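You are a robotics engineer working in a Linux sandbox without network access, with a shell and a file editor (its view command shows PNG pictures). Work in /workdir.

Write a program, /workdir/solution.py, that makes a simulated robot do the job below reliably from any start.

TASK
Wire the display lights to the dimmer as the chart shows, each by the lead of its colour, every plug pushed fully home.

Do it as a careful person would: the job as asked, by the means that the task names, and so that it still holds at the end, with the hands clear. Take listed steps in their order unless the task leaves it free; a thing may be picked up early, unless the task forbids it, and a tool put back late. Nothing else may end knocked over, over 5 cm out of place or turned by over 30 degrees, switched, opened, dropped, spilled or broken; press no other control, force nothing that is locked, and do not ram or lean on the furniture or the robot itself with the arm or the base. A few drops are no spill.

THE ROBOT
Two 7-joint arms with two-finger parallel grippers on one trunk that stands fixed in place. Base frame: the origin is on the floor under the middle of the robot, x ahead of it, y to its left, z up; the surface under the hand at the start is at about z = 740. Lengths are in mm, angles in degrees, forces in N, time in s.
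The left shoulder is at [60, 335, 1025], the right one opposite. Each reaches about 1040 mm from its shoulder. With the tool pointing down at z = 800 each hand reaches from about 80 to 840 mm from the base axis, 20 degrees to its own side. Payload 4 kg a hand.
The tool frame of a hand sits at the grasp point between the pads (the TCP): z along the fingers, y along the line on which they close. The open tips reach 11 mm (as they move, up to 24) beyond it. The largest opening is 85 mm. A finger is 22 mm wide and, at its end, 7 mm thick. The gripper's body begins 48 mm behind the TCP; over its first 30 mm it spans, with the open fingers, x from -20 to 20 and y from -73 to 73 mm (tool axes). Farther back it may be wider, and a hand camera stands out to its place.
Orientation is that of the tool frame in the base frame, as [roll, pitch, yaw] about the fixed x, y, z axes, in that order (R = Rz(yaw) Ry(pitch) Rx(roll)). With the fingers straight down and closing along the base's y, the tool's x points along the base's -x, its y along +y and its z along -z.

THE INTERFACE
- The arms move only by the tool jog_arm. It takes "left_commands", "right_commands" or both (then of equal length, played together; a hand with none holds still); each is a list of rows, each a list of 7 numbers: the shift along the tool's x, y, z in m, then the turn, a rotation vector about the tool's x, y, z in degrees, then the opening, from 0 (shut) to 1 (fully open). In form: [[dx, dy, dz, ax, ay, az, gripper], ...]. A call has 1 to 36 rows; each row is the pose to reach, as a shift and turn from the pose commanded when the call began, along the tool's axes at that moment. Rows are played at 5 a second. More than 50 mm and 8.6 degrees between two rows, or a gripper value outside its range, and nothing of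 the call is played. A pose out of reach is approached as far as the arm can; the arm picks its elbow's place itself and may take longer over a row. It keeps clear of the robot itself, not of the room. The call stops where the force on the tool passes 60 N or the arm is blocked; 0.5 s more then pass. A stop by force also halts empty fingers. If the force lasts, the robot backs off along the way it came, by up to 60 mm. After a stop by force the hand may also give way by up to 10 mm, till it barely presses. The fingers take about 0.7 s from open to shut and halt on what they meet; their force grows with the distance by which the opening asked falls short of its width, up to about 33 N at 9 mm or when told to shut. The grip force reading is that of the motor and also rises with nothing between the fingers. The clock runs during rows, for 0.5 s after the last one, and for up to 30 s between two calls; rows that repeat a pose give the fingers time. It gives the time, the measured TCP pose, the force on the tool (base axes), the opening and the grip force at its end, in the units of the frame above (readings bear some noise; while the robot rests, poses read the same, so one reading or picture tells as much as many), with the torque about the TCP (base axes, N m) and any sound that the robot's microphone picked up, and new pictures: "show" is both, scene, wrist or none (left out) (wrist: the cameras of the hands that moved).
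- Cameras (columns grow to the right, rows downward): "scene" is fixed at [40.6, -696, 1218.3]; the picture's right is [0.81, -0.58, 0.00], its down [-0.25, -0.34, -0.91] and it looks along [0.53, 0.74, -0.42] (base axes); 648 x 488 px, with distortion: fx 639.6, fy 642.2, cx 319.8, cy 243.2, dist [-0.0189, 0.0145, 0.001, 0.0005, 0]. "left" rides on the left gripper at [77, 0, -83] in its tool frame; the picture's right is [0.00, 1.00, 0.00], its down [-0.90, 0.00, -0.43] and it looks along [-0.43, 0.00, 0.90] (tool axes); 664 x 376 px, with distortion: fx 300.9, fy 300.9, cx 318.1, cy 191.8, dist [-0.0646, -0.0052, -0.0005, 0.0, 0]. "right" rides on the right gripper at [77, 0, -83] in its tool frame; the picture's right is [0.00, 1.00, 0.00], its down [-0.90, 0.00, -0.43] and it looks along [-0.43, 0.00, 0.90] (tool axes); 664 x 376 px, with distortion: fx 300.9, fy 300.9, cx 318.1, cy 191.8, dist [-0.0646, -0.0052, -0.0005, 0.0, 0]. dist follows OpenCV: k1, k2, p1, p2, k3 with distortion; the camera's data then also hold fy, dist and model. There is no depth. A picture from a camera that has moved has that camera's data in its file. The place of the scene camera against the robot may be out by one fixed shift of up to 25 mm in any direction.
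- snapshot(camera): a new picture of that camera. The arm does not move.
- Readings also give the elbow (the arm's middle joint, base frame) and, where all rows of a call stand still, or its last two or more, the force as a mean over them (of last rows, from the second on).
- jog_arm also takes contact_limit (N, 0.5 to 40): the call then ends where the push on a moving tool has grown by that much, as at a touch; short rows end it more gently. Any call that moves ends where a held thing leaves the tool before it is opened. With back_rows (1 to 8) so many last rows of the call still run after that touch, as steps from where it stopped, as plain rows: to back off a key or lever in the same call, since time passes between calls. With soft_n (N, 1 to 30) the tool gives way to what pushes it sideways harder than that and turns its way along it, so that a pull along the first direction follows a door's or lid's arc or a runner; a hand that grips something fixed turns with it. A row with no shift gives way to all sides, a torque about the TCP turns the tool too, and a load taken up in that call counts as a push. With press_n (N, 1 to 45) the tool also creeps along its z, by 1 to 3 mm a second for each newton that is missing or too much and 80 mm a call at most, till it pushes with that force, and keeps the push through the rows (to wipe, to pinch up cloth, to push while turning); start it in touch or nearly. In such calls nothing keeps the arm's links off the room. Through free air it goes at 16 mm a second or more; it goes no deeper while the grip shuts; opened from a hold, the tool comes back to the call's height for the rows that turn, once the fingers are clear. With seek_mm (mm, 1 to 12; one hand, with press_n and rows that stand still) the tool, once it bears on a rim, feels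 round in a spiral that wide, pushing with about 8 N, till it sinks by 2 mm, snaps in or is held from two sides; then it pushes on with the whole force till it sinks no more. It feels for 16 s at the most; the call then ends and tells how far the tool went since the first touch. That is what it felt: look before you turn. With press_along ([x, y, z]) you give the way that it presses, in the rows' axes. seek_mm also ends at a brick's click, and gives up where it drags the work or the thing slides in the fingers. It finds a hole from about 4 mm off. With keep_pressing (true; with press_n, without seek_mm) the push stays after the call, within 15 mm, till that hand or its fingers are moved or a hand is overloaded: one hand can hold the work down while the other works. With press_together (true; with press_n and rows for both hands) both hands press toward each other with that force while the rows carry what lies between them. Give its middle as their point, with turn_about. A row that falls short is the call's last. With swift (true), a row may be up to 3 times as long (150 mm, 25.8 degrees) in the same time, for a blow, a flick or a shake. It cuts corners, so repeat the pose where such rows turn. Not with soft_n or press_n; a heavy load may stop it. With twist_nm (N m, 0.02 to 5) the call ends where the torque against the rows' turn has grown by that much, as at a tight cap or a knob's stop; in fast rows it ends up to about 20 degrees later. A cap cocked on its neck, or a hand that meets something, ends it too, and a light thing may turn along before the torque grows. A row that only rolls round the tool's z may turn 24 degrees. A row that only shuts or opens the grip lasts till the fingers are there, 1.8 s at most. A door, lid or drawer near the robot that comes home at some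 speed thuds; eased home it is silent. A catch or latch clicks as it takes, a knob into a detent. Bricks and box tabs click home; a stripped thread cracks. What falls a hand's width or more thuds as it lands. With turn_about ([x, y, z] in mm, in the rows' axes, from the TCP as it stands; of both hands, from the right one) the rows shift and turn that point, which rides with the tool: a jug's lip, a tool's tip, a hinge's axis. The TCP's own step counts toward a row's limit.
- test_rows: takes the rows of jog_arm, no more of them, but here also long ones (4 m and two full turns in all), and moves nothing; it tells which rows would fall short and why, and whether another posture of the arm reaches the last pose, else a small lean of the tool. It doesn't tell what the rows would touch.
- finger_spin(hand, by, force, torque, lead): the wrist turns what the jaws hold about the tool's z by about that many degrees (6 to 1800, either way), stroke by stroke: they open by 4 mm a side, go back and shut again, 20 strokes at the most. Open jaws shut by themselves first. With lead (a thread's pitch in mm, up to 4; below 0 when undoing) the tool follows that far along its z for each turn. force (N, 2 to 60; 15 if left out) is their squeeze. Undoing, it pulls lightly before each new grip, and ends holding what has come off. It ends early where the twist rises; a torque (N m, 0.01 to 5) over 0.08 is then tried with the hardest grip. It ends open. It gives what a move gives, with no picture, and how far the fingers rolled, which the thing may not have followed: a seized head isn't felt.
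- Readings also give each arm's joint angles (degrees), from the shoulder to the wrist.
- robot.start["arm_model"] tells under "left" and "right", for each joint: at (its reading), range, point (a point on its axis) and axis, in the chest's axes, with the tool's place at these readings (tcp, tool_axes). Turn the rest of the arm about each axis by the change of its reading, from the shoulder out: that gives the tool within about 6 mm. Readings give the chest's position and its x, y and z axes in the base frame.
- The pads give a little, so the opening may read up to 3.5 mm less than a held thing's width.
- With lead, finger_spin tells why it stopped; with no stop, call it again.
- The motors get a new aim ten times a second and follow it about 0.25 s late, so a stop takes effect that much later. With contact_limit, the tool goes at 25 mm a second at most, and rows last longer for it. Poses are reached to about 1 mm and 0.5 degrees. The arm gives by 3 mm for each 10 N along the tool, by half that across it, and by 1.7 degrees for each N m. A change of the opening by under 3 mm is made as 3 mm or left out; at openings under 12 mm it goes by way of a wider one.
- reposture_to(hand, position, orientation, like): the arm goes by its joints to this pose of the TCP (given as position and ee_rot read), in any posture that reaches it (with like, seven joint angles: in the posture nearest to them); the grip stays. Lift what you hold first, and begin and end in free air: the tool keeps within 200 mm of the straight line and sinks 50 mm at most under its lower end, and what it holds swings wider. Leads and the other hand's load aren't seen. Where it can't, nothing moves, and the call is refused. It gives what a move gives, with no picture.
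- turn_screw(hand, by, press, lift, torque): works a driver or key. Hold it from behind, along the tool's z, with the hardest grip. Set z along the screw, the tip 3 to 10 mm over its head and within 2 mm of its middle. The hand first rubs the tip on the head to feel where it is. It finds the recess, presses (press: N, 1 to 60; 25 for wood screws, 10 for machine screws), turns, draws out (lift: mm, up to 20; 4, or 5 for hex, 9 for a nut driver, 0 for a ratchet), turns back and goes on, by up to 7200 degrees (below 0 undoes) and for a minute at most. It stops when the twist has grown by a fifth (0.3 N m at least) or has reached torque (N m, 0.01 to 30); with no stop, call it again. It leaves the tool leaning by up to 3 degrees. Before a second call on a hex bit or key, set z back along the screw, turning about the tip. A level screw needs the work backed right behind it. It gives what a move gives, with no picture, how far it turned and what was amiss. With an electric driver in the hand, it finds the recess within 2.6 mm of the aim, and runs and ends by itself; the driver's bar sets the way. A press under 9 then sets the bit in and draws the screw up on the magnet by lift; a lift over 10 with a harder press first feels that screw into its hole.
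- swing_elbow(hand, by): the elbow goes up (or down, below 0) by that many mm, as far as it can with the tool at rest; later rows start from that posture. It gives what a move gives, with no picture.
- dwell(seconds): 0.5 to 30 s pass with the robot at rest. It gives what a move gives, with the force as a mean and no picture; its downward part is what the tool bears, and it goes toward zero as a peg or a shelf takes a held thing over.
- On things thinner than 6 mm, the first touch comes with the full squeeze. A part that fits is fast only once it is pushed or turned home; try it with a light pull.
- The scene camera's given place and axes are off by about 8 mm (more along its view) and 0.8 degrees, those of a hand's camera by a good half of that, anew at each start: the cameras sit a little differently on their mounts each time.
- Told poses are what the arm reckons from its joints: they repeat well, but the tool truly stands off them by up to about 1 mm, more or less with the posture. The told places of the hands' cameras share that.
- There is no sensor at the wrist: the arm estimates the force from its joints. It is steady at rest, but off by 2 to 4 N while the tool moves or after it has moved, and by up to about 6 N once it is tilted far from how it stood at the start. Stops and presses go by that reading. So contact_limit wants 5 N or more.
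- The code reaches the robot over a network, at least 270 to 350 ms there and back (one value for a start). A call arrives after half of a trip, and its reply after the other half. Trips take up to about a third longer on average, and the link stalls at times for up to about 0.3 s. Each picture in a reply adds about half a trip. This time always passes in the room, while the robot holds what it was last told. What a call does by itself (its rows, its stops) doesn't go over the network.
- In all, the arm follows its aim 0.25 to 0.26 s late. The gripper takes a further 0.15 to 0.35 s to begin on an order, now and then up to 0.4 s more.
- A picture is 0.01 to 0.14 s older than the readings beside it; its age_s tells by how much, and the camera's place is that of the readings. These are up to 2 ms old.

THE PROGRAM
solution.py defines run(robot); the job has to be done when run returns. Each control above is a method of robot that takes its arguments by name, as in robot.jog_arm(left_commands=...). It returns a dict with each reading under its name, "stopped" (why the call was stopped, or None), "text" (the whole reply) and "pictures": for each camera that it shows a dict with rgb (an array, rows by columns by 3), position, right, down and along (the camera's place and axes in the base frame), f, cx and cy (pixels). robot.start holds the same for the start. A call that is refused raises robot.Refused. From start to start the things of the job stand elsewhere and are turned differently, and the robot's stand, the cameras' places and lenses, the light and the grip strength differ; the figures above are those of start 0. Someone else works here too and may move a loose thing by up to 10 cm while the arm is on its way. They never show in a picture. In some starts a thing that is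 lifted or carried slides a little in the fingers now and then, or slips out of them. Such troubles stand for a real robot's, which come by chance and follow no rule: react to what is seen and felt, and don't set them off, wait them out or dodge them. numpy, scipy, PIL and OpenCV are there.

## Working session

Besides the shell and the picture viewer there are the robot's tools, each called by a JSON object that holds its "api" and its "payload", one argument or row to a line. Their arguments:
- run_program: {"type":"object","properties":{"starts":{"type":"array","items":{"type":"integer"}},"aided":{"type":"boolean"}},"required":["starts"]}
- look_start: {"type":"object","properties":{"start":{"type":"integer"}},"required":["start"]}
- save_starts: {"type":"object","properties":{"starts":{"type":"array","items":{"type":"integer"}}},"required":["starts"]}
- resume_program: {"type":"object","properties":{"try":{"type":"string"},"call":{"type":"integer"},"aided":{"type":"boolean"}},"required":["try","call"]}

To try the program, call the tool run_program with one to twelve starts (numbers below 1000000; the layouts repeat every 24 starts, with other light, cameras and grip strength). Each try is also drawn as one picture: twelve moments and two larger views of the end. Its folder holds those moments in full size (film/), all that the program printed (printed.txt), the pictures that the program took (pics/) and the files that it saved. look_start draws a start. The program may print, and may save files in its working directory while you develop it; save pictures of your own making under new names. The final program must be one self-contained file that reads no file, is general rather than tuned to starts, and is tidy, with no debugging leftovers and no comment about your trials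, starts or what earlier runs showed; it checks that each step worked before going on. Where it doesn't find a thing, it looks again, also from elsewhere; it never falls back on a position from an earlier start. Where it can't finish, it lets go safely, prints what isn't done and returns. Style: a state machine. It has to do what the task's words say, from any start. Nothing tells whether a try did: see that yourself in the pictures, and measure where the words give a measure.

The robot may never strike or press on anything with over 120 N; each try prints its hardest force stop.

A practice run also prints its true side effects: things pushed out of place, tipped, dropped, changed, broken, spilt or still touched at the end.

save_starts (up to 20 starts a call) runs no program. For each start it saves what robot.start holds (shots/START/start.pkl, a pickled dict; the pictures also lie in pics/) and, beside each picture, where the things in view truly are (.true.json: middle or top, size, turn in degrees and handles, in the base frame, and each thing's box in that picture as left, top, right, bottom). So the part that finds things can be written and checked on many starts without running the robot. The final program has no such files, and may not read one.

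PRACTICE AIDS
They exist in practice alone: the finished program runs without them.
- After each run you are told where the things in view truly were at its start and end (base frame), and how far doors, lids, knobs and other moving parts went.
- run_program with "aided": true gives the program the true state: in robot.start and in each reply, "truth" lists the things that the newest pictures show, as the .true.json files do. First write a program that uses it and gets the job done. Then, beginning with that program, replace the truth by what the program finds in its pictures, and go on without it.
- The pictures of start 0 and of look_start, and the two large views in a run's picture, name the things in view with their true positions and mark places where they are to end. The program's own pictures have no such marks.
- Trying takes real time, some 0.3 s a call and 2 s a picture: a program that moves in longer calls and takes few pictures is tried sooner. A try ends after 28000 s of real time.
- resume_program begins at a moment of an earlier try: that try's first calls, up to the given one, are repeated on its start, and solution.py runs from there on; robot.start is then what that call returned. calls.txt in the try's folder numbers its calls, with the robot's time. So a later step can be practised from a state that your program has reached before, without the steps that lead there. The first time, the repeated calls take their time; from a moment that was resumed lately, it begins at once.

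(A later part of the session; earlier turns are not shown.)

View /workdir/view/a.png

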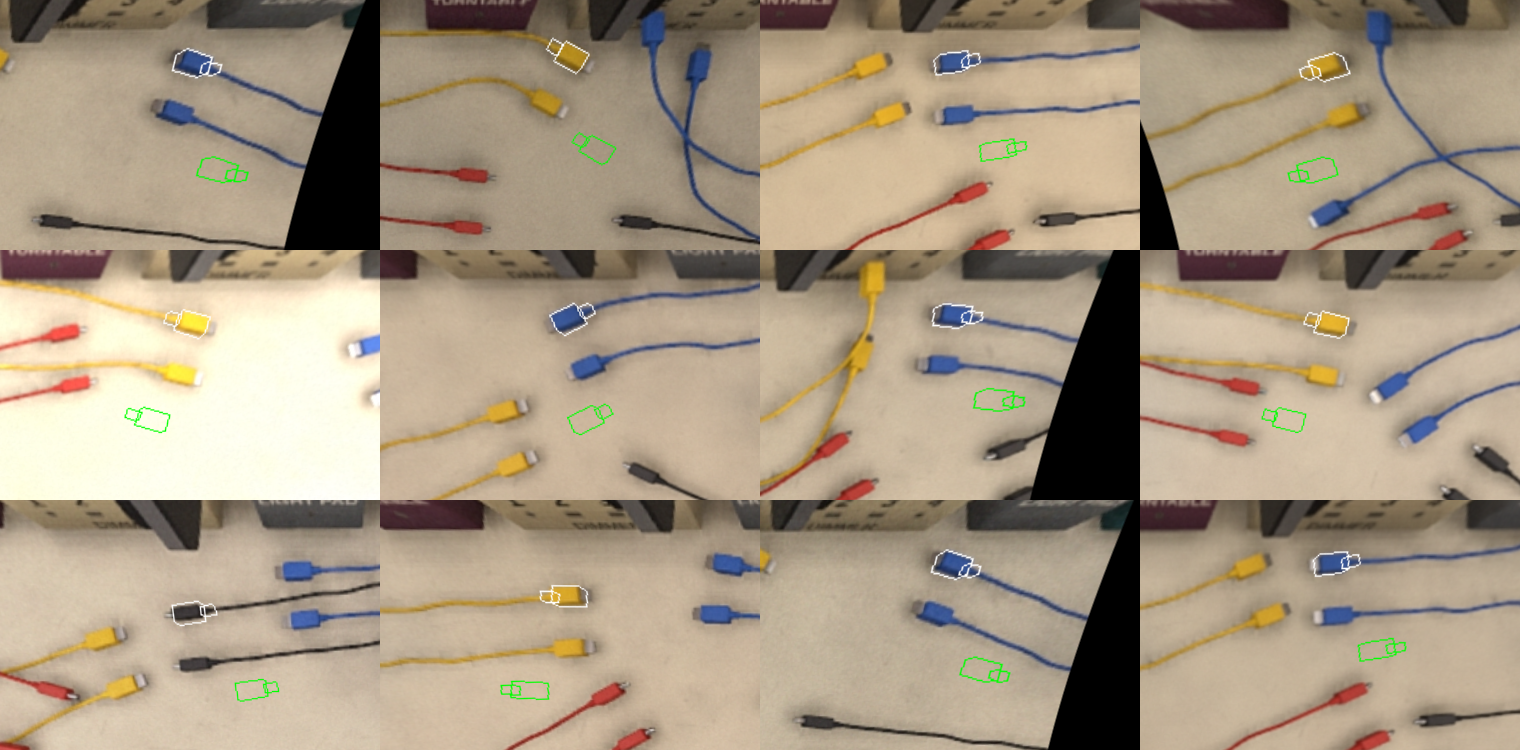

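```bash
cd /workdir && wc -l src/*.py && cat src/70_job.py
```

```text
  156 src/10_geometry.py
  113 src/20_pictures.py
  177 src/30_row.py
   76 src/35_chart.py
  260 src/40_plugs.py
  220 src/50_planning.py
  114 src/60_arms.py
  631 src/70_job.py
 1747 total
# ---------------------------------------------------------------------------
# The job, as a state machine: each state is a method that returns the next.
# ---------------------------------------------------------------------------

TRAVEL_HEIGHT = TABLE + 225.0       # of an empty hand's TCP: above all that stands in the row
HOVER = 70.0                        # of the last look before a grasp, above it
SEATED = 14.0                       # from the row's front to the middle of a plug that is home
RUN_UP = 17.0                       # a push begins this far from home
TOUCH, SNAG = 8.0, 14.0             # forces at which the fingers have met something, and a carried lead is caught
EMPTY = 0.6                         # shut fingers that read less than this hold nothing
LEVELLING, PUSHES = 28.0, (28.0, 40.0)
SAGS = (0.0, 12.0, 4.0)             # a held plug is taken to point down by this much: in the pushes, and in the search
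HAULS = ((SNAG, ((0, 25), (0, 50), (0, 72), (60, 45), (62, 10))),     # force, and angles sideways and upward
         (22.0, ((25, 20), (50, 25), (62, 35), (62, 10))))
SPAN = 385.0                        # between its plugs, a lead hangs just clear of the table
SURVEYS = ((195, 215), (140, 120), (240, 165), (130, 290), (180, 150))   # cameras: back from the row, and to each side
MOST_ROUNDS = 60


@dataclass(eq=False)
class Move:
    """What is to be done with one plug, and the socket that it is meant for."""
    grasp: Grasp
    socket: Socket
    purpose: Purpose
    held: Pose = None               # the plug, in the tool's axes
    width: float = 0.0              # of what the fingers shut on
    askew: bool = False             # the plug has turned out not to sit true in the fingers
    misses: int = 0                 # pushes that have not got it home

    @property
    def hand(self):
        return self.grasp.hand

    def tool_for(self, plug_pose):
        return plug_pose @ self.held.inverse()


class Job:
    def __init__(self, robot):
        self.arms = Arms(robot)
        self.row, self.depth, self.row_views, self.sockets, self.wiring = None, 0.0, [], [], {}
        self.sights, self.pieces, self.buried, self.move = [], [], Counter(), None
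        self.doubtful, self.to_reseat, self.presses = {}, [], Counter()
        self.tries, self.failed_grasps, self.used_places, self.on_edge, self.tilted = Counter(), [], [], {}, set()

    def note(self, *words):
        getattr(self.arms.robot, "note", lambda *a: None)(*words)

    def run(self):
        state = self.take_posture
        while state:
            self.tries[state.__name__] += 1
            self.note("STATE", state.__name__)
            state = state()

    # ----- getting to know the room -----

    def take_posture(self):
        self.arms.move(**{hand: [self.free_places(hand)[0]] for hand in HANDS})
        return self.locate_row if all(self.assume(hand, Posture.INWARD) for hand in HANDS) else self.finish

    def locate_row(self):
        x, y, lean = [(360, 190, 12), (300, 250, 10), (440, 160, 15)][self.tries["locate_row"] - 1]
        self.arms.move(look=True, **{hand: [camera_over([x, SIDE[hand] * y, 1150], 0, lean)] for hand in HANDS})
        self.arms.mounts.update({hand: level_pose(np.zeros(3), 0.0) for hand in HANDS})
        self.row, self.row_views, self.tries["measure_sockets"] = find_row(self.arms.views.values()), [], 0
        if self.row:
            return self.measure_sockets
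        return self.locate_row if self.tries["locate_row"] < 3 else self.finish

    def measure_sockets(self):
        again = self.tries["measure_sockets"] - 1
        distance, drop = 215 + 25 * again, 42 - 3 * again
        for hand in HANDS:
            side = SIDE[hand]
            self.park(OTHER[hand])
            for along, yaw, lean in ((400, 0, 22), (280, 0, 22), (150, 0, 22), (130, -32, 18), (60, 32, 18), (10, 0, 10)):
                aim = self.row.apply([0.0, side * (along + 45 * again), SOCKET_HEIGHT])
                yaw = self.row.yaw + side * yaw
                sight = turn("z", yaw) @ turn("y", drop + (22 - lean) * 0.8)[:, 0]
                self.row_views.append(self.look(hand, aim - distance * sight, yaw, lean))
        self.row, self.sockets = measure_row(self.row, self.row_views, self.arms.mounts)
        self.note("row", self.row.p.round(1), round(self.row.yaw, 2), [(s.kind[0], round(float(s.along), 1), len(s.sightings)) for s in self.sockets])
        if len(self.sockets) == 8:
            return self.read_chart
        if len(self.sockets) >= 4 and again < 2:
            return self.measure_sockets
        return self.locate_row if self.tries["locate_row"] < 3 else self.finish

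    def read_chart(self):
        views = [("right", -80, -30, 450, 28), ("left", -80, 30, 450, 28), ("right", -40, -110, 400, 35),
                 ("left", -40, 110, 400, 35), ("right", -130, 0, 400, 38), ("left", -130, 0, 500, 22)]
        hand, ahead, aside, height, lean = views[self.tries["read_chart"] - 1]
        self.park(OTHER[hand])
        view = self.look(hand, self.row.apply([ahead, self.middle + aside, height]), self.row.yaw, lean)
        wiring, match = read_wiring(view, self.row, self.sockets)
        self.note("chart", round(match, 2), {c: [round(s.along - self.middle) for s in ss] for c, ss in wiring.items()})
        if match > 0.8 - 0.03 * (self.tries["read_chart"] - 1):
            self.wiring = wiring
            return self.survey
        return self.read_chart if self.tries["read_chart"] < len(views) else self.finish

    # ----- one plug after the other -----

    def survey(self):
        """Looks over the whole table with both hands; from another place after each setback, or if a plug is missing."""
        if self.to_reseat:
            return self.reseat
        if self.tries["survey"] > MOST_ROUNDS:
            return self.finish
        if all(socket.filled for socket in self.sockets) or "pop" in self.arms.heard:
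            return self.inspect
        if not all(self.assume(hand, Posture.INWARD) for hand in HANDS):
            return self.finish
        self.arms.openings.update(left=FULL_OPENING, right=FULL_OPENING)
        self.sights = []
        for again in (0, 1):
            back, apart = SURVEYS[(self.tries["setback"] + again) % len(SURVEYS)]
            self.arms.move(look=True, **{hand: [within_reach(hand, camera_over(
                self.row.apply([-back, self.middle + SIDE[hand] * apart, 370.0]), self.row.yaw, -9))] for hand in HANDS})
            self.depth = max(self.depth, table_depth(self.arms.views.values(), self.row))
            self.sights += [self.sight(hand) for hand in HANDS]
            self.find_leads()
            if sum(piece.is_plug for piece in self.pieces) == sum(not socket.filled for socket in self.sockets):
                break
        self.note("buried", dict(self.buried), len(self.sights))
        self.note("plugs", " ".join("%s %d,%d,%d %.2f%s" % (p.colour[:3], *p.pose.p[:2], p.pose.yaw, p.score, "!" * int(p.urgent)) for p in self.pieces if p.is_plug))
        return self.choose

    def choose(self):
        self.move = self.best_move(self.pieces)
        if self.move is None:
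            self.tries["setback"] += 1
            return self.inspect
        self.tries["approach"] = self.tries["anew"] = 0
        self.presses.clear()
        return self.approach

    def approach(self):
        """Hovers over the piece and looks again: it may lie otherwise than it seemed, or have been moved."""
        arms, hand, piece = self.arms, self.move.hand, self.move.grasp.piece
        grasp = self.move.grasp
        self.note("move", hand, piece.colour, piece.pose.p[:2].round(), round(piece.pose.yaw), "arc", piece.arc, "shift", grasp.shift, "lean", grasp.lean, "roll", grasp.roll, grasp.posture.name[0], "about", grasp.about, "pin", grasp.pinched, "trod", grasp.trodden, "for", self.move.purpose.name, round(self.move.socket.along - self.middle))
        if not self.hover():
            return self.give_up_grasp
        sight = self.sight(hand)
        if piece.is_plug:
            seen = [plug for plug in self.loose_plugs([sight], piece.colour)
                    if np.linalg.norm(plug.pose.p - piece.pose.p) < 30][:1]
            seen += [part for plug in seen for part in follow_cord([sight], plug, 100.0)[::2]]
        else:
            seen = sight.cord_near(piece)
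        self.note("seen", len(seen), [(p.pose.p.round(1).tolist(), round(p.pose.yaw, 1), round(p.score, 2)) for p in seen[:1]])
        move = self.best_move(seen, planned=self.move)
        if move is None:
            return self.give_up_grasp
        self.move = move
        leeway = (24.0 if move.purpose in (Purpose.LAY, Purpose.COMB) else 12.0) * self.tries["approach"] ** 0.5
        if (move.hand == hand and move.grasp.posture is arms.posture(hand)
                and arms.is_at(hand, move.grasp.tool.shifted(UP * HOVER), leeway, leeway)):
            return self.descend
        return self.approach if self.tries["approach"] < 3 else self.give_up_grasp

    def descend(self):
        """Lowers the fingers to both sides of the piece."""
        arms, move = self.arms, self.move
        hand, grasp, tool = move.hand, move.grasp, move.grasp.tool
        arms.openings[hand] = grasp.opening
        arms.go(hand, tool.shifted(UP * 22))
        arms.feel(hand, tool, TOUCH, stride=4.5)
        self.note("grip", "arc", grasp.piece.arc, "shift", grasp.shift, "lean", grasp.lean, "roll", grasp.roll, "pin", grasp.pinched, "trod", grasp.trodden, "for", self.move.purpose.name, "short", round(arms.pose(hand).p[2] - tool.p[2], 1))
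        if not arms.is_at(hand, tool, 4.5, 4.0):
            return self.give_up_grasp
        return self.comb if move.purpose is Purpose.COMB else self.grip

    def comb(self):
        """Draws the open fingers along a plug, which pushes off a cord that lies across it."""
        arms, hand, grasp = self.arms, self.move.hand, self.move.grasp
        start, stroke = arms.pose(hand), grasp.piece.pose.R[:, 0] * grasp.stroke
        arms.feel(hand, start.shifted(stroke), TOUCH, stride=5.0)
        eased = start.shifted(0.8 * (arms.pose(hand).p - start.p))
        arms.go(hand, eased, eased.shifted(UP * 35), stride=15.0)
        self.failed_grasps.append(grasp)
        return self.take_anew(replace(grasp, shift=GRIP_SHIFT, stroke=0.0))

    def grip(self):
        """Shuts the fingers, and tells by their width what they hold."""
        arms, move = self.arms, self.move
        hand, grasp, piece = move.hand, move.grasp, move.grasp.piece
        move.held = grasp.held_at(arms.pose(hand).p[2])
        arms.set_opening(hand, 0.0)
        move.width = arms.width(hand)
        self.note("gripped", move.width)
        if not piece.is_plug:
            return (self.haul if piece.hangs else self.lift) if EMPTY < move.width < 6.0 else self.give_up_grasp
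        flat, narrow = (abs(move.width - width) < 1.3 for width in (piece.width, PLUG_HEIGHT))
        if move.purpose is Purpose.PRESS:
            move.socket.filled = move.width > CORD_WIDTH + 3
            return self.push if flat else self.give_up_grasp
        self.on_edge[piece.colour] = [piece.pose] if narrow and not flat else []
        if (flat or narrow) and piece.on_edge == flat:
            arms.set_opening(hand, grasp.opening)
            arms.go(hand, arms.pose(hand).shifted(UP * 35), stride=15.0)
            return self.take_anew(grasp)
        if not (flat or narrow):
            aslant = piece.width > PLUG_HEIGHT and grasp.pinched < 8 and piece.width < move.width < piece.width + 5.0
            if not aslant:
                return self.give_up_grasp
            move.purpose, move.askew = Purpose.LAY, not grasp.roll
        return self.level if grasp.levels else self.lift

    def level(self):
        """Presses the plug onto the table, which turns it level between the pads."""
        arms, move = self.arms, self.move
        arms.feel(move.hand, arms.pose(move.hand).shifted(-UP * 20), LEVELLING, stride=1.0)
        self.note("levelled", round(arms.pose(move.hand).p[2] - move.grasp.tool.p[2], 1), arms.reply["stopped"], arms.reply[move.hand + "_force"])
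        move.held = move.grasp.held_at(arms.pose(move.hand).p[2])
        return self.lift

    def give_up_grasp(self):
        self.note("give up", self.arms.reply["stopped"])
        self.failed_grasps.append(self.move.grasp)
        self.tries["setback"] += 1
        self.let_go()
        self.retreat(OTHER[self.move.hand])
        return self.survey

    def haul(self):
        """Draws a hanging plug onto the table: its cord is raised over the lead's other plug and laid down to one side."""
        arms, hand, grasp = self.arms, self.move.hand, self.move.grasp
        start, seat = arms.pose(hand), self.seated(self.wiring[grasp.piece.colour])[0]
        radius = 0.85 * np.linalg.norm(grasp.point - seat.p)
        self.note("haul", round(radius))
        force, route = HAULS[(self.tries["haul"] - 1) % len(HAULS)]
        way = [seat.apply(radius * turn("z", 180.0 - SIDE[hand] * swing) @ turn("y", -rise)[:, 0]) for swing, rise in route]
        self.failed_grasps.append(grasp)
        arms.tow(hand, *[within_reach(hand, start.shifted(point - grasp.point)) for point in way], force=force)
        arms.feel(hand, self.off_the_row(arms.pose(hand)).at_height(start.p[2] + 5.0), TOUCH, stride=5.0)
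        return self.release

    def lift(self):
        """Draws the plug out from under whatever lies on its front, and raises it clear of the other leads."""
        arms, move = self.arms, self.move
        grasp, start, laying = move.grasp, arms.pose(move.hand), move.purpose is Purpose.LAY
        draw = 0.0 if grasp.shift > 0 else 35.0 if laying else 15.0
        drawn = start.shifted(UP * 5 - grasp.piece.pose.R[:, 0] * draw)
        if not gripper_is_clear(drawn, grasp.opening, self.row, self.seated(self.sockets)):
            drawn = start.shifted(UP * 5)
        lifted = self.off_the_row(drawn.shifted(UP * ((38.0 if laying else CARRY_HEIGHT) - 11.0)))
        if arms.tow(move.hand, drawn, lifted, force=SNAG) and self.is_holding() and not laying:
            return self.carry if move.purpose is Purpose.INSERT else self.hand_over
        return self.lay_down

    def hand_over(self):
        """The hands meet at a right angle about the plug, so that the second one gets it by its narrow sides."""
        arms, move, taker = self.arms, self.move, self.move.grasp.taker
        meeting = self.row @ level_pose([-140.0, self.row.local(np.zeros(3))[1], 200.0], 0.0)
        given, taken = (meeting.nudged([0, 0, 0, -45.0 * SIDE[hand], 0, 0]) for hand in (move.hand, taker.hand))
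        offered = move.tool_for(given.nudged([0, 0, (PLUG_HEIGHT - taker.piece.width) / 2, 0, 0, 0]))
        if not (arms.tow(move.hand, offered, force=SNAG) and self.is_holding() and arms.is_at(move.hand, offered)):
< truncated lines 272-378 >
...illed:
            arms.set_opening(move.hand, move.grasp.opening)
            self.retreat(move.hand)
        else:
            self.let_go()
        return self.inspect if lost_at_socket else self.survey

    # ----- the end -----

    def inspect(self):
        """Looks at all sockets from above, for plugs that stand out, are missing, or are there unknown to it."""
        self.doubtful = {}
        self.arms.heard.discard("pop")
        for hand, sockets in zip(HANDS, (self.sockets[:4], self.sockets[:3:-1])):
            self.park(OTHER[hand])
            self.arms.openings[hand] = FULL_OPENING
            for socket in sockets:
                view = self.look(hand, self.row.apply([-115.0, socket.along, 270.0]), self.row.yaw, 5.0)
                colour, width, seat = self.colour_of(socket), PLUG_WIDTH[socket.kind], self.seat(socket)
                out = standing_out(view, colour, width, seat)
                self.note("inspect", colour, socket.filled, out and round(out, 1))
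                if (out is None or out > (0.0, 1.0, 2.5)[self.presses[socket]]) if socket.filled else out is not None:
                    pose = seat.nudged([-np.clip(out or 0.0, 0.0, 9.0), 0, 0, 0, 0, 0])
                    self.doubtful[socket] = Piece(colour, width, pose, 1.0, Sight(view, self.row, self.depth, []))
            self.retreat(hand)
        self.to_reseat = [socket for socket in self.doubtful if self.presses[socket] < 2]
        return self.finish if all(socket.filled for socket in self.sockets) and not self.to_reseat else self.survey

    def reseat(self):
        """Takes hold of a doubtful plug in its socket, to push it once more or to feel that it isn't there."""
        socket = self.to_reseat.pop()
        self.presses[socket] += 1
        grasps = [Grasp(hand, self.doubtful[socket], GRIP_SHIFT, lean) for lean in (0.0, 10.0, 20.0) for hand in HANDS]
        grasp = max(grasps, key=lambda grasp: (grasp.is_in_reach, -grasp.lean, SIDE[grasp.hand] * grasp.point[1]))
        self.move = Move(grasp, socket, Purpose.PRESS)
        return self.descend if self.hover() else self.give_up_grasp

    def finish(self):
        for hand in HANDS:
            self.park(hand)
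        if not self.wiring:
            print("Not done: no lead is plugged in, as the sockets and the chart could not be made out.")
        for colour, sockets in self.wiring.items():
            for socket, name in zip(sockets, ("the dimmer", "its light")):
                if not socket.filled:
                    print(f"Not done: the {colour} lead is not plugged into {name}.")
                elif socket in self.doubtful:
                    print(f"Not sure: the {colour} lead was pushed into {name}, but does not look fully home.")

    # ----- sockets -----

    @property
    def middle(self):
        return np.mean([socket.along for socket in self.sockets])

    def colour_of(self, socket):
        return next(colour for colour, sockets in self.wiring.items() if socket in sockets)

    def seat(self, socket):
        """The pose of a plug that is home in this socket."""
        return self.row @ level_pose([-SEATED, socket.along, SOCKET_HEIGHT], 0.0)

    def seated(self, sockets):
        return [self.seat(socket) for socket in sockets if socket.filled]

    # ----- the hands -----

    def look(self, hand, position, yaw, lean):
        self.arms.go(hand, within_reach(hand, camera_over(position, yaw, lean)), look=True)
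        return self.arms.views[hand]

    def sight(self, hand):
        return Sight(self.arms.views[hand], self.row, self.depth, self.seated(self.sockets))

    def raised(self, hand, pose):
        return within_reach(hand, pose.at_height(max(pose.p[2], TRAVEL_HEIGHT)))

    def retreat(self, hand):
        """Draws a hand back along its fingers and up to the height at which it travels."""
        here = self.arms.pose(hand)
        if here.p[2] < TRAVEL_HEIGHT - 5:
            drawn = here.nudged([0, 0, -30, 0, 0, 0])
            self.arms.go(hand, drawn, self.raised(hand, Pose(drawn.p, tool_axes(tool_yaw(here)))))

    def let_go(self):
        """Spreads the fingers as they rise from among the leads, so that nothing wedges between them or clings to them."""
        arms, hand, seated = self.arms, self.move.hand, self.seated(self.sockets)
        for rise in (25.0, 45.0, 55.0):
            here = arms.pose(hand)
            if here.p[2] > TABLE + 140.0:
                break
            opening = next((wide for wide in (70.0, 45.0) if gripper_is_clear(here, wide, self.row, seated)), self.move.grasp.opening)
            if opening > arms.openings[hand]:
                arms.set_opening(hand, opening)
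            if not arms.go(hand, within_reach(hand, here.nudged([0, 0, -rise, 0, 0, 0])), limit=TOUCH):
                self.note("tangled", arms.reply[hand + "_force"])
                arms.go(hand, self.off_the_row(arms.pose(hand).shifted(self.row.R[:, 0] * 30)), limit=TOUCH)
        self.retreat(hand)

    def park(self, hand):
        parking = Pose(np.array([330.0, SIDE[hand] * 440.0, 1030.0]), tool_axes(SIDE[hand] * 20.0))
        if not self.arms.is_at(hand, parking):
            self.retreat(hand)
            self.arms.go(hand, parking)

    def free_places(self, hand):
        places = ((420, 300, 1080, 0), (450, 335, 1120, 20), (400, 250, 1060, 30), (380, 380, 1100, 45))
        return [Pose(np.array([x, SIDE[hand] * y, z], float), tool_axes(SIDE[hand] * yaw)) for x, y, z, yaw in places]

    def assume(self, hand, posture):
        """Brings an arm into this posture, high over its own side of the table; tells whether it is in it."""
        for pose in self.free_places(hand):
            if not self.arms.is_in(hand, posture):
                self.retreat(hand)
                self.arms.go(hand, pose)
                self.arms.change_posture(hand, pose, posture)
        return self.arms.is_in(hand, posture)

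    def hover(self):
        """Brings the hand over the planned grasp and takes a picture; tells whether it got there."""
        arms, hand, grasp = self.arms, self.move.hand, self.move.grasp
        goal = grasp.tool.shifted(UP * HOVER)
        way = [goal]
        if not (arms.is_at(hand, goal, 40.0, 25.0) and arms.is_in(hand, grasp.posture)):
            self.park(OTHER[hand])
            if not self.assume(hand, grasp.posture):
                return False
            way = [self.raised(hand, arms.pose(hand)), self.raised(hand, goal), goal]
        arms.openings[hand] = grasp.opening
        return arms.go(hand, *way, look=True) and arms.is_at(hand, goal, 8.0, 5.0)

    def take_anew(self, grasp):
        """The state that looks again at a plug over which the hand still stands."""
        self.move, self.tries["approach"] = replace(self.move, grasp=grasp), 0
        self.tries["anew"] += 1
        return self.approach if self.tries["anew"] < 4 else self.give_up_grasp

    def aloft(self, hand, tool, anchor):
        """This pose of the tool, raised until the lead that it holds hangs between it and the lead's other plug."""
        rise = np.sqrt(max(SPAN ** 2 - np.sum((tool.p - anchor.p)[:2] ** 2), CARRY_HEIGHT ** 2))
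        return within_reach(hand, tool.at_height(anchor.p[2] + rise))

    def off_the_row(self, tool):
        """This pose of the tool, drawn back from the row as far as is safe for turning."""
        return tool.shifted(-self.row.R[:, 0] * max(self.row.local(tool.p)[0] + TURNING_ROOM, 0.0))

    # ----- the held plug -----

    def is_holding(self):
        return max(self.move.width - 2.0, EMPTY) < self.arms.width(self.move.hand) < self.move.width + 2.0

    def tool_at(self, gap):
        """The tool's pose that has the held plug in line with its socket, this far from home."""
        nose = self.seat(self.move.socket).nudged([PLUG_FRONT - gap, 0, 0, 0, -SAGS[self.move.misses], 0])
        return self.move.tool_for(nose.nudged([-PLUG_FRONT, 0, 0, 0, 0, 0]))

    def before_socket(self):
        return self.off_the_row(self.tool_at(0.0).shifted(UP * (CARRY_HEIGHT - SOCKET_HEIGHT)))

    def gap(self):
        return float((self.tool_at(0.0).p - self.arms.pose(self.move.hand).p) @ self.row.R[:, 0])

    def has_snapped(self):
        return "snap" in self.arms.heard and self.gap() < 12.0

    def resting_place(self):
        """The best place that the hand can lay its plug at, if possible one that leads straight to the socket."""
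        move, here, posture = self.move, self.arms.pose(self.move.hand), self.move.grasp.posture
        now, seated = here @ move.held, self.seated(self.sockets)
        anchors = self.seated(self.wiring[move.grasp.piece.colour])
        fallback, nearest = None, 50.0 if move.grasp.roll else TURNING_ROOM - 10
        for place in resting_places(now, move.grasp.piece, move.askew, nearest, self.row, self.sockets, self.sights,
                                    anchors, self.used_places):
            tool = move.tool_for(place)
            if (70.0 - self.depth < self.row.local(tool.p)[0] < -nearest and in_reach(move.hand, posture, tool)
                    and abs(facing(move.hand, posture, tool) - facing(move.hand, posture, here)) < 140
                    and gripper_is_clear(tool, move.grasp.opening, self.row, seated)):
                if is_handy(place, self.seat(move.socket), move.grasp.piece.on_edge):
                    return place
                fallback = fallback or place
        return fallback or level_pose([*now.p[:2], TABLE + PLUG_HEIGHT / 2], now.yaw)

    # ----- finding and choosing -----

    def loose_plugs(self, sights, colour):
        width = PLUG_WIDTH[self.wiring[colour][0].kind]
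        margin = 55.0 if all(at_dimmer.filled for at_dimmer, _ in self.wiring.values()) else 100.0
        return [replace(plug, on_edge=any(np.linalg.norm(plug.pose.p - pose.p) < 25 for pose in self.on_edge.get(colour, [])),
                        tilted=colour in self.tilted, urgent=plug.from_row < margin and abs(self.row.local(plug.pose.p)[1] - self.middle) < 130)
                for plug in distinct(plug for sight in sights for plug in sight.plugs(colour, width))]

    def find_leads(self):
        """Finds the loose plugs, the pieces of cord by which they can be fetched, and which lead lies under which."""
        sights, self.pieces, strands = self.sights, [], []
        for colour, sockets in self.wiring.items():
            home = self.seated(sockets)
            if len(home) < 2:
                own = [[plug, *follow_cord(sights, plug, LEAD_LENGTH - 120.0 if home else LEAD_LENGTH / 2)]
                       for plug in self.loose_plugs(sights, colour)[:2 - len(home)]]
                self.pieces += [piece for strand in own for piece in strand[:1] + strand[1::2] if piece.arc < 180.0]
                self.pieces += [replace(piece, urgent=not own or own[0][0].urgent)
                                for seat in home for piece in far_end(sights, colour, seat)]
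                strands += own
        self.buried = underpasses(sights, strands)

    def best_move(self, pieces, planned=None):
        """The cheapest move with any of these pieces that the gripper has room for."""
        moves = [Move(grasp, socket, grasp.purpose(self.seat(socket)))
                 for piece in pieces for grasp in grasps_of(piece) if grasp.is_in_reach
                 for socket in ([planned.socket] if planned else self.wiring[piece.colour]) if not socket.filled]
        delay = lru_cache(maxsize=None)(self.delay)
        moves.sort(key=lambda move: self.cost(move) + (self.detour(move, planned) if planned else delay(move.grasp.piece, move.socket)))
        seated = self.seated(self.sockets)
        return next((move for move in moves
                     if all(gripper_is_clear(tool, move.grasp.opening, self.row, seated) for tool in move.grasp.ends)), None)

    def cost(self, move):
        effort = {Purpose.LAY: 1.5, Purpose.COMB: 0.4}.get(move.purpose, 0.5 * min(self.tries[move.hand, move.socket], 2))
        effort += 0.6 * (move.grasp.posture is not self.arms.posture(move.hand))
        return effort + move.grasp.awkwardness + sum(map(move.grasp.likeness, self.failed_grasps))

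    def detour(self, move, planned):
        """The cost of changing a plan when the hand is already over the piece; it grows with each look."""
        swing = abs(wrap(tool_yaw(move.grasp.tool) - tool_yaw(planned.grasp.tool)))
        change = 0.5 * (move.hand != planned.hand) + 0.5 * (swing > 90)
        return change * self.tries["approach"] ** 2 + np.linalg.norm(move.grasp.point - planned.grasp.point) / 120

    def covered(self, piece, socket):
        """How many loose plugs of other leads this lead is likely to come to lie on, once it is in this socket."""
        way = [self.seat(socket).apply([-45.0, 0.0, 0.0]), piece.pose.p]
        for anchor in self.seated(self.wiring[piece.colour]):
            aside = anchor.local(way[0])[1]
            way[1:] = anchor.apply([[-280.0 + abs(aside) / 4, 0.3 * aside, 0.0], [-125.0, 0.0, 0.0], [-45.0, 0.0, 0.0]])
        line = np.concatenate([np.linspace(start, end, 20) for start, end in zip(way, way[1:])])
        return sum(np.linalg.norm((line - other.pose.p)[:, :2], axis=1).min() < 28
                   for other in self.pieces if other.is_plug and other.colour != piece.colour)

    def is_just_laid(self, piece):
        """Whether this is the plug that the last move has laid ready."""
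        return (self.move.purpose is Purpose.LAY and piece.is_plug
                and any(np.linalg.norm(piece.pose.p - place.p) < 45 for place in self.used_places[-1:]))

    def delay(self, piece, socket):
        """The order of work. All leads go to the dimmer first, so that none can be dragged off the table.

        Then leads that lie on top go before those under them, and plugs near the row before those farther off.
        Only a plug that hangs from the table or is about to be covered by the others does not wait.
        """
        sockets = self.wiring[piece.colour]
        plugs = [other for other in self.pieces if other.is_plug and other.colour == piece.colour]
        distance = max((plug.from_row for plug in ([piece] if piece.is_plug else plugs)), default=200.0)
        buried = 1.5 * min(self.buried[piece.colour], 1) + 0.5 * min(self.buried[piece.colour], 3)
        begun = self.move is not None and self.move.socket is socket
        haste = 8.0 * (piece.hangs and not plugs) + piece.urgent * (10.0 if distance < 55 else 8.0)
        curls = piece.is_plug and len(plugs) == 2 and would_curl(piece, plugs, socket, sockets)
        if begun and self.is_just_laid(piece):
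            haste, curls = 1.5 + 10.0 * self.move.grasp.piece.urgent, False
        return ((7.0 + buried if socket is sockets[1] else 0.4 * buried) + distance / 100
                + 0.8 * self.covered(piece, socket) + 1.0 * curls - 1.0 * begun - haste)


def run(robot):
    Job(robot).run()
```

```bash
cd /workdir && cat src/50_planning.py
```

```text
# ---------------------------------------------------------------------------
# Planning of grasps, and of places at which to lay a plug down
# ---------------------------------------------------------------------------

GRIP_SHIFT = -4.0                   # at best the pads hold a plug this far ahead of its middle
CARRY_HEIGHT = 85.0                 # of a carried plug, above the table
TURNING_ROOM = 110.0                # a hand this far from the row can turn freely
TRAIL = 120.0                       # a plug that is held by its cord is taken to trail at most this far from the fingers
GIVING, TAKING = (16.0, -15.0), (-8.0, 15.0)        # shift and lean of the two hands in a hand-over
ROLL = 15.0                         # beside the row, the gripper leans this far away from it
RESTS = (64.0, 80.0, 120.0, 140.0, 160.0, 180.0, 200.0)     # distances from the row at which plugs are laid down
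COMB_END = 22.0                     # a stroke along a plug ends this far past its middle


class Purpose(Enum):
    """What a hand goes down to a lead for."""
    INSERT = auto()                 # to take a plug to its socket
    HAND_OVER = auto()              # to pass a flat plug that stands on edge to the other hand, which takes it flat
    COMB = auto()                   # to push another cord off a plug
    LAY = auto()                    # to lay a plug where it can be taken better
    PRESS = auto()                  # to push a plug that is in its socket once more


@lru_cache(maxsize=None)
def gripper_points(opening):
    """Points all over the fingers, the gripper's body and its camera, in the tool's axes."""
    parts = [*finger_parts(opening), box((-45, 45), (-45, 45), (-200, -80)), box((-62, 0), (-30, 30), (-200, -100)),
             box((40, 104), (-27, 27), (-125, -58))]
    points = [a + (b - a) * share for part in parts for a, b in itertools.combinations(part, 2)
              for share in np.linspace(0, 1, 5)]
    return np.unique(np.round(points), axis=0)


def gripper_is_clear(tool, opening, row, seated):
    """Whether the gripper keeps off the table, the boxes, what stands on them, and the plugs that are home."""
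    x, y, z = row.local(tool.apply(gripper_points(opening))).T
    hits = (z < -3) | ((x > -3) & (z < 64)) | ((x > 20) & (z < 225))
    for pose in seated:
        hits |= (x > -42) & (np.abs(y - row.local(pose.p)[1]) < 11) & (np.abs(z - SOCKET_HEIGHT) < 9)
    return not hits.any()


def best_shift(plug):
    return GIVING[0] if plug.on_edge else GRIP_SHIFT


@dataclass(eq=False)
class Grasp:
    hand: str
    piece: Piece
    shift: float                    # along the piece, from its middle
    lean: float = 0.0
    roll: float = 0.0               # about the piece's length
    stroke: float = 0.0             # the fingers stay open and go this far along the piece
    about: float = 0.0              # 180 with the camera ahead of the piece
    posture: Posture = Posture.INWARD

    @property
    def opening(self):
        return self.piece.width + (14.0 if self.stroke else 7.0 if self.roll else 10.0 if self.piece.is_plug else 12.0)

    @property
    def levels(self):
        """Whether the plug is taken high, so that it can be pressed level on the table."""
        return self.piece.is_plug and self.piece.tilted and not (self.lean or self.roll or self.stroke)

    @cached_property
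    def point(self):
        return self.piece.pose.apply([self.shift, 0.0, 0.0])

    @cached_property
    def plug_pose(self):
        """The plug that is moved. Held by its cord, it is taken to trail straight ahead of the fingers."""
        return self.piece.pose.nudged([min(self.piece.arc, TRAIL), 0, (PLUG_HEIGHT - self.piece.height) / 2, 0, 0, 0])

    @cached_property
    def pinched(self):
        """The area of stray cord that would come between the pads."""
        return self.piece.stray_area(self.shift, 12, self.piece.width / 2 + (1.5 if self.piece.is_plug else 6.0))

    @cached_property
    def trodden(self):
        """The area of stray cord under and between the fingers."""
        return self.piece.stray_area(self.shift, 13, self.opening / 2 + 9)

    @cached_property
    def tool(self):
        """The tool's pose: its tips just off the table, or just above a cord that lies beside the plug."""
        axes = self.piece.pose.R @ turn("x", self.roll) @ tool_axes(self.about, self.lean)
        pads = np.concatenate([*finger_parts(self.piece.width)[::4], *finger_parts(self.opening)[::4]])
        lowest = (pads @ axes[2]).min()
        clearance = 0.5 if self.roll else 4.5 if self.levels or self.piece.is_plug and self.trodden > 8 else 1.3
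        return Pose(self.point + axes[:, 2] * (clearance - self.piece.height / 2 - lowest) / axes[2, 2], axes)

    @property
    def ends(self):
        """The tool's poses at both ends of its stroke."""
        return self.tool, self.tool.shifted(self.piece.pose.R[:, 0] * self.stroke)

    @property
    def held(self):
        return self.tool.inverse() @ self.plug_pose

    @property
    def taker(self):
        """The grasp with which the other hand would take over the plug."""
        return Grasp(OTHER[self.hand], replace(self.piece, on_edge=False), *TAKING)

    @property
    def is_in_reach(self):
        return all(in_reach(self.hand, self.posture, tool) for tool in (*self.ends, self.tool.shifted(UP * CARRY_HEIGHT)))

    def reaches(self, seat):
        return in_reach(self.hand, self.posture, seat @ self.held.inverse())

    def held_at(self, height):
        """The plug in the tool's axes, if it lies on the table and the tool has come down to this height."""
        return self.tool.at_height(height).inverse() @ self.plug_pose

    def purpose(self, seat):
        """What this grasp is good for, with a plug that has to go to this seat."""
        if self.stroke:
            return Purpose.COMB
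        if self.piece.is_plug and not (self.about or self.roll) and self.pinched < 8:
            if self.piece.on_edge:
                if (self.shift, self.lean) == GIVING and self.taker.reaches(seat):
                    return Purpose.HAND_OVER
            elif GRIP_SHIFT - 5 <= self.shift <= GRIP_SHIFT and self.lean >= 0 and self.reaches(seat):
                return Purpose.INSERT
        return Purpose.LAY

    @property
    def awkwardness(self):
        if self.stroke:
            swept_on = self.piece.stray_area(-24.0 * np.sign(self.stroke), 7, self.piece.width / 2)
            hold = abs(self.stroke) / 200 + 0.25 * (self.stroke < 0) + self.trodden / 40 + min(swept_on / 15, 2.0)
        else:
            hold = abs(self.shift - best_shift(self.piece)) / 25 if self.piece.is_plug else 0.5 + self.piece.arc / 70
        bulk = self.piece.stray_area(self.shift + self.stroke / 2, 11 + abs(self.stroke) / 2, self.opening / 2 + 7, bulky=True)
        blocked = self.trodden > 125 or bulk > 10
        return (hold + (abs(self.lean) + abs(self.roll)) / 30 + self.about / 300 + self.pinched / 8 + self.trodden / 100 + 4.0 * blocked
                + 4.0 * max(0.8 - self.piece.score, 0.0) + 0.4 * self.piece.hangs * (SIDE[self.hand] * self.point[1] < 0))

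    def likeness(self, other):
        """How much this grasp should be shunned because the other one has led to nothing."""
        if other.piece.colour != self.piece.colour or bool(other.stroke) != bool(self.stroke):
            return 0.0
        if self.stroke:
            return 0.6 + 1.4 * (other.stroke * self.stroke > 0) * (np.linalg.norm(other.piece.pose.p - self.piece.pose.p) < 30)
        distance = np.linalg.norm(other.point - self.point)
        return (distance < 26) * (0.8 + 1.0 * (distance < 8) + 0.6 * (other.hand == self.hand and other.about == self.about))


def grasps_of(piece):
    """All the ways of taking a piece, or of combing a plug that is covered, that are worth a thought."""
    ways = [(0.0, lean) for lean in (0.0, 15.0, -15.0)]
    if piece.is_plug:
        shifts = (GRIP_SHIFT, GRIP_SHIFT - 5, 4.0, 10.0, GIVING[0], -14.0, -18.0)
        ways = [(shift, lean) for shift in shifts for lean in (0.0, 10.0, 20.0, GIVING[1])]
        if piece.from_row < 70.0:
            away = np.sign(piece.sight.row.R[:, 0] @ piece.pose.R[:, 1])
            ways += [(shift, lean, away * ROLL) for shift, lean in ways]
        plain = Grasp("left", piece, best_shift(piece))
        if plain.pinched >= 8 or plain.trodden > 50:
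            ways += [(-way * before, lean, 0.0, way * (before + COMB_END)) for way in (1, -1)
                     for before in (16.0, 23.0, 30.0, 37.0, 44.0) for lean in (0.0, 15.0, -15.0)]
    grasps = [Grasp(hand, piece, *way, about=about) for hand in HANDS for way in ways for about in (0.0, 180.0)]
    return grasps + [replace(grasp, posture=Posture.OUTWARD) for grasp in grasps if piece.is_plug and not piece.on_edge
                     and not grasp.about and 70.0 < SIDE[grasp.hand] * piece.pose.yaw % 360.0 < 200.0]


def would_curl(plug, plugs, socket, sockets):
    """Whether a lead would get a loop in it: it lies smoothly if its left plug goes to its left socket."""
    leftward = sum(each.pose.R[:, 1] for each in plugs)
    left_plug = max(plugs, key=lambda each: each.pose.p @ leftward)
    return (plug is left_plug) != (socket is max(sockets, key=lambda each: each.along))


def is_handy(plug_pose, seat, on_edge):
    """Whether a plug can be taken from this pose straight to its seat: by one hand, or if it stands on edge by both."""
    def grip(shift, lean):
        return Pose(np.array([shift, 0.0, 0.0]), tool_axes(0.0, lean)).nudged([0, 0, -20, 0, 0, 0])

    ways = [(GIVING, TAKING)] if on_edge else [((GRIP_SHIFT, lean),) * 2 for lean in (0.0, 10.0, 20.0)]
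    return any(in_reach(hand, posture, plug_pose @ grip(*first), spare=35.0)
               and in_reach(OTHER[hand] if on_edge else hand, posture, seat @ grip(*last))
               for hand in HANDS for first, last in ways for posture in ([Posture.INWARD] if on_edge else Posture))


def resting_places(now, piece, straighten, nearest, row, sockets, sights, anchors, used):
    """Poses at which to lay a held plug, the best first: near by, clear of other leads and within its lead's length.

    A plug that is held by its cord only follows well when it is drawn straight back.
    One that its cord has tilted comes to lie level where the cord is drawn out straight behind it.
    """
    arc = piece.arc
    steps = lattice([-back for back in RESTS if back >= nearest], np.arange(sockets[-1].along - 60, sockets[0].along + 61, 20.0),
                    (PLUG_HEIGHT / 2,), (0, 25, -25, 50, -50, 75, -75, 100, -100, 135, -135))
    places = places_around(row, steps + [0.0, 0.0, 0.0, now.yaw - row.yaw])

    def way_from(point):
        """From this point to each place, as a complex number whose real axis is the plug's heading there."""
        return (places[:, :2] - point[:2]) @ [1, 1j] / np.exp(1j * np.radians(places[:, 3]))

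    around = lattice(np.arange(-28.0, 29.0, 3.0), np.arange(-27.0, 28.0, 3.0), (-3,))
    clutter = np.max([rate(sight.view, sight.clutter, (around, np.full(len(around), 9.0)), places)
                      for sight in sights], 0)
    moved = way_from(now.p)
    costs = clutter / 30 + np.abs(moved) / 100 + np.abs(steps[:, 3]) / 60
    if arc:
        costs += (np.abs(moved.imag) + 2 * np.maximum(moved.real + 50, 0)) * arc / 3000
    if straighten:
        drawn = way_from((anchors or [piece.pose])[0].apply([-150.0, 0.0, 0.0]))
        costs += np.abs(np.angle(drawn, deg=True)) / 15 + np.maximum((340.0 if anchors else 240.0) - np.abs(drawn), 0) / 30
    fingers = placed(np.array([[-min(arc, TRAIL), 0.0, 0.0]]), places)[:, 0]
    costs += sum(np.maximum(np.linalg.norm(fingers - pose.p, axis=1) - 0.72 * (LEAD_LENGTH - arc), 0) / 4 for pose in anchors)
    costs += sum(1.0 * (np.linalg.norm(places[:, :3] - pose.p, axis=1) < 30) for pose in used)
    return [pose_at(place) for place in places[np.argsort(costs)[:600]]]
```

```bash
cd /workdir && sed -n 268,382p src/70_job.py
```

```text
        self.note("met", tool.step_to(arms.pose(taker.hand)).round(1), offered.step_to(arms.pose(move.hand)).round(1), arms.reply["stopped"], arms.joints("left"), arms.joints("right"))
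        if arms.is_at(taker.hand, tool):
            arms.set_opening(taker.hand, 0.0)
        self.note("taken", arms.width(taker.hand))
        self.move, spare = (passed, move) if abs(arms.width(taker.hand) - passed.width) < 1.3 else (move, passed)
        arms.set_opening(spare.hand, spare.grasp.opening)
        arms.go(spare.hand, arms.pose(spare.hand).nudged([0, 0, -120, 0, 0, 0]), stride=20.0)
        self.park(spare.hand)
        arms.go(self.move.hand, self.move.tool_for(meeting))
        return self.carry if self.move is passed and self.is_holding() else self.lay_down

    def carry(self):
        """Takes the plug to its socket.

        A lead whose other end is home is raised, so that it sweeps nothing along; if another holds it down, it goes low.
        """
        arms, hand, goal = self.arms, self.move.hand, self.before_socket()
        arrived = False
        for anchor in self.seated(self.wiring[self.move.grasp.piece.colour]):
            bend = (anchor.p + self.seat(self.move.socket).p) / 2 - self.row.R[:, 0] * 200.0
            over = self.off_the_row(arms.pose(hand)), Pose(bend, goal.R)
            wide = within_reach(hand, goal.shifted(-self.row.R[:, 0] * 120.0))
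            arrived = arms.tow(hand, *[self.aloft(hand, pose, anchor) for pose in over], wide, goal, force=SNAG)
        if not arrived and self.is_holding():
            arrived = arms.tow(hand, within_reach(hand, arms.pose(hand).at_height(goal.p[2])), goal, force=SNAG)
        return self.align if arrived and self.is_holding() else self.lay_down

    def align(self):
        """Brings the plug down in front of its socket."""
        arms, hand = self.arms, self.move.hand
        if arms.go(hand, self.tool_at(45.0).shifted(UP * 12), self.tool_at(RUN_UP + 1), stride=20.0):
            arms.go(hand, self.tool_at(RUN_UP))
        return self.push if self.is_holding() and arms.is_at(hand, self.tool_at(RUN_UP)) else self.withdraw

    def push(self):
        """Pushes the plug in until it snaps home; harder if it has entered but not snapped."""
        arms, hand = self.arms, self.move.hand
        arms.heard.discard("snap")
        for force in PUSHES:
            arms.feel(hand, self.tool_at(-force), force, stride=(self.gap() + force) / 20)
            self.note("pushed", force, "gap", round(self.gap(), 1), "off", self.row.R.T.dot(arms.pose(hand).p - self.tool_at(0).p).round(1), sorted(arms.heard), arms.reply["stopped"] and arms.reply["stopped"][:30], arms.reply[hand + "_force"])
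            if self.has_snapped() or self.gap() > 7.0 or not self.is_holding():
                break
        if self.has_snapped() or self.move.purpose is Purpose.PRESS:
            self.move.socket.filled = True
            return self.release
        in_line = np.abs(self.row.R.T @ (arms.pose(hand).p - self.tool_at(0.0).p))[1:].max() < 5.0
        return self.realign if self.is_holding() and in_line and self.gap() > -2.5 else self.withdraw

    def realign(self):
        """Backs off and tilts the hand for the next try: a twisted cord tips its plug nose down."""
        arms, move = self.arms, self.move
        arms.go(move.hand, self.tool_at(RUN_UP + 1), stride=5.0)
        move.misses += 1
        arms.go(move.hand, self.tool_at(RUN_UP), stride=5.0)
        if not (self.is_holding() and arms.is_at(move.hand, self.tool_at(RUN_UP))):
            return self.withdraw
        return self.push if move.misses < len(SAGS) - 1 else self.search

    def search(self):
        """Feels round for the socket's mouth with the plug's tip."""
        arms, hand = self.arms, self.move.hand
        arms.feel(hand, self.tool_at(-5.0), 6.0, stride=2.0)
        arms.stay(hand, press_n=PUSHES[-1], press_along=(self.row.R[:, 0] @ arms.pose(hand).R).tolist(), seek_mm=5.0)
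        self.note("sought", "gap", round(self.gap(), 1), "off", self.row.R.T.dot(arms.pose(hand).p - self.tool_at(0).p).round(1), sorted(arms.heard), arms.reply["stopped"], arms.reply[hand + "_force"])
        self.move.socket.filled = self.has_snapped()
        return self.release if self.move.socket.filled else self.withdraw

    def withdraw(self):
        arms, hand = self.arms, self.move.hand
        self.tries[hand, self.move.socket] += 1
        self.move.askew = self.move.grasp.piece.tilted
        self.tilted.add(self.move.grasp.piece.colour)
        arms.go(hand, arms.pose(hand).shifted(-self.row.R[:, 0] * 30), stride=5.0)
        if self.is_holding():
            arms.tow(hand, self.before_socket(), force=SNAG)
        return self.lay_down

    def lay_down(self):
        """Lays the plug on a clear part of the table, from where it will be taken anew."""
        arms, move = self.arms, self.move
        hand = move.hand
        if arms.width(hand) < EMPTY:
            self.note("lost", arms.width(hand), arms.reply["stopped"])
            return self.release
        self.note("lay", arms.width(hand), arms.reply["stopped"])
        place = self.resting_place()
        self.note("place", place.p.round(), round(place.yaw))
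        self.failed_grasps.append(move.grasp)
        self.used_places.append(place)
        tool = move.tool_for(place)
        self.on_edge[move.grasp.piece.colour] = [place] if move.grasp.piece.on_edge else []
        if not arms.tow(hand, tool.at_height(min(arms.pose(hand).p[2], tool.p[2] + 35.0)), force=SNAG):
            tool = arms.pose(hand).at_height(tool.p[2])
        arms.feel(hand, tool.shifted(UP * 0.5), TOUCH, stride=5.0)
        return self.release

    def release(self):
        arms, move = self.arms, self.move
        lost_at_socket = not self.is_holding() and self.gap() < 50.0
        if move.socket.filled:
            arms.set_opening(move.hand, move.grasp.opening)
            self.retreat(move.hand)
        else:
            self.let_go()
        return self.inspect if lost_at_socket else self.survey

    # ----- the end -----

    def inspect(self):
        """Looks at all sockets from above, for plugs that stand out, are missing, or are there unknown to it."""
        self.doubtful = {}
        self.arms.heard.discard("pop")
        for hand, sockets in zip(HANDS, (self.sockets[:4], self.sockets[:3:-1])):
            self.park(OTHER[hand])
```

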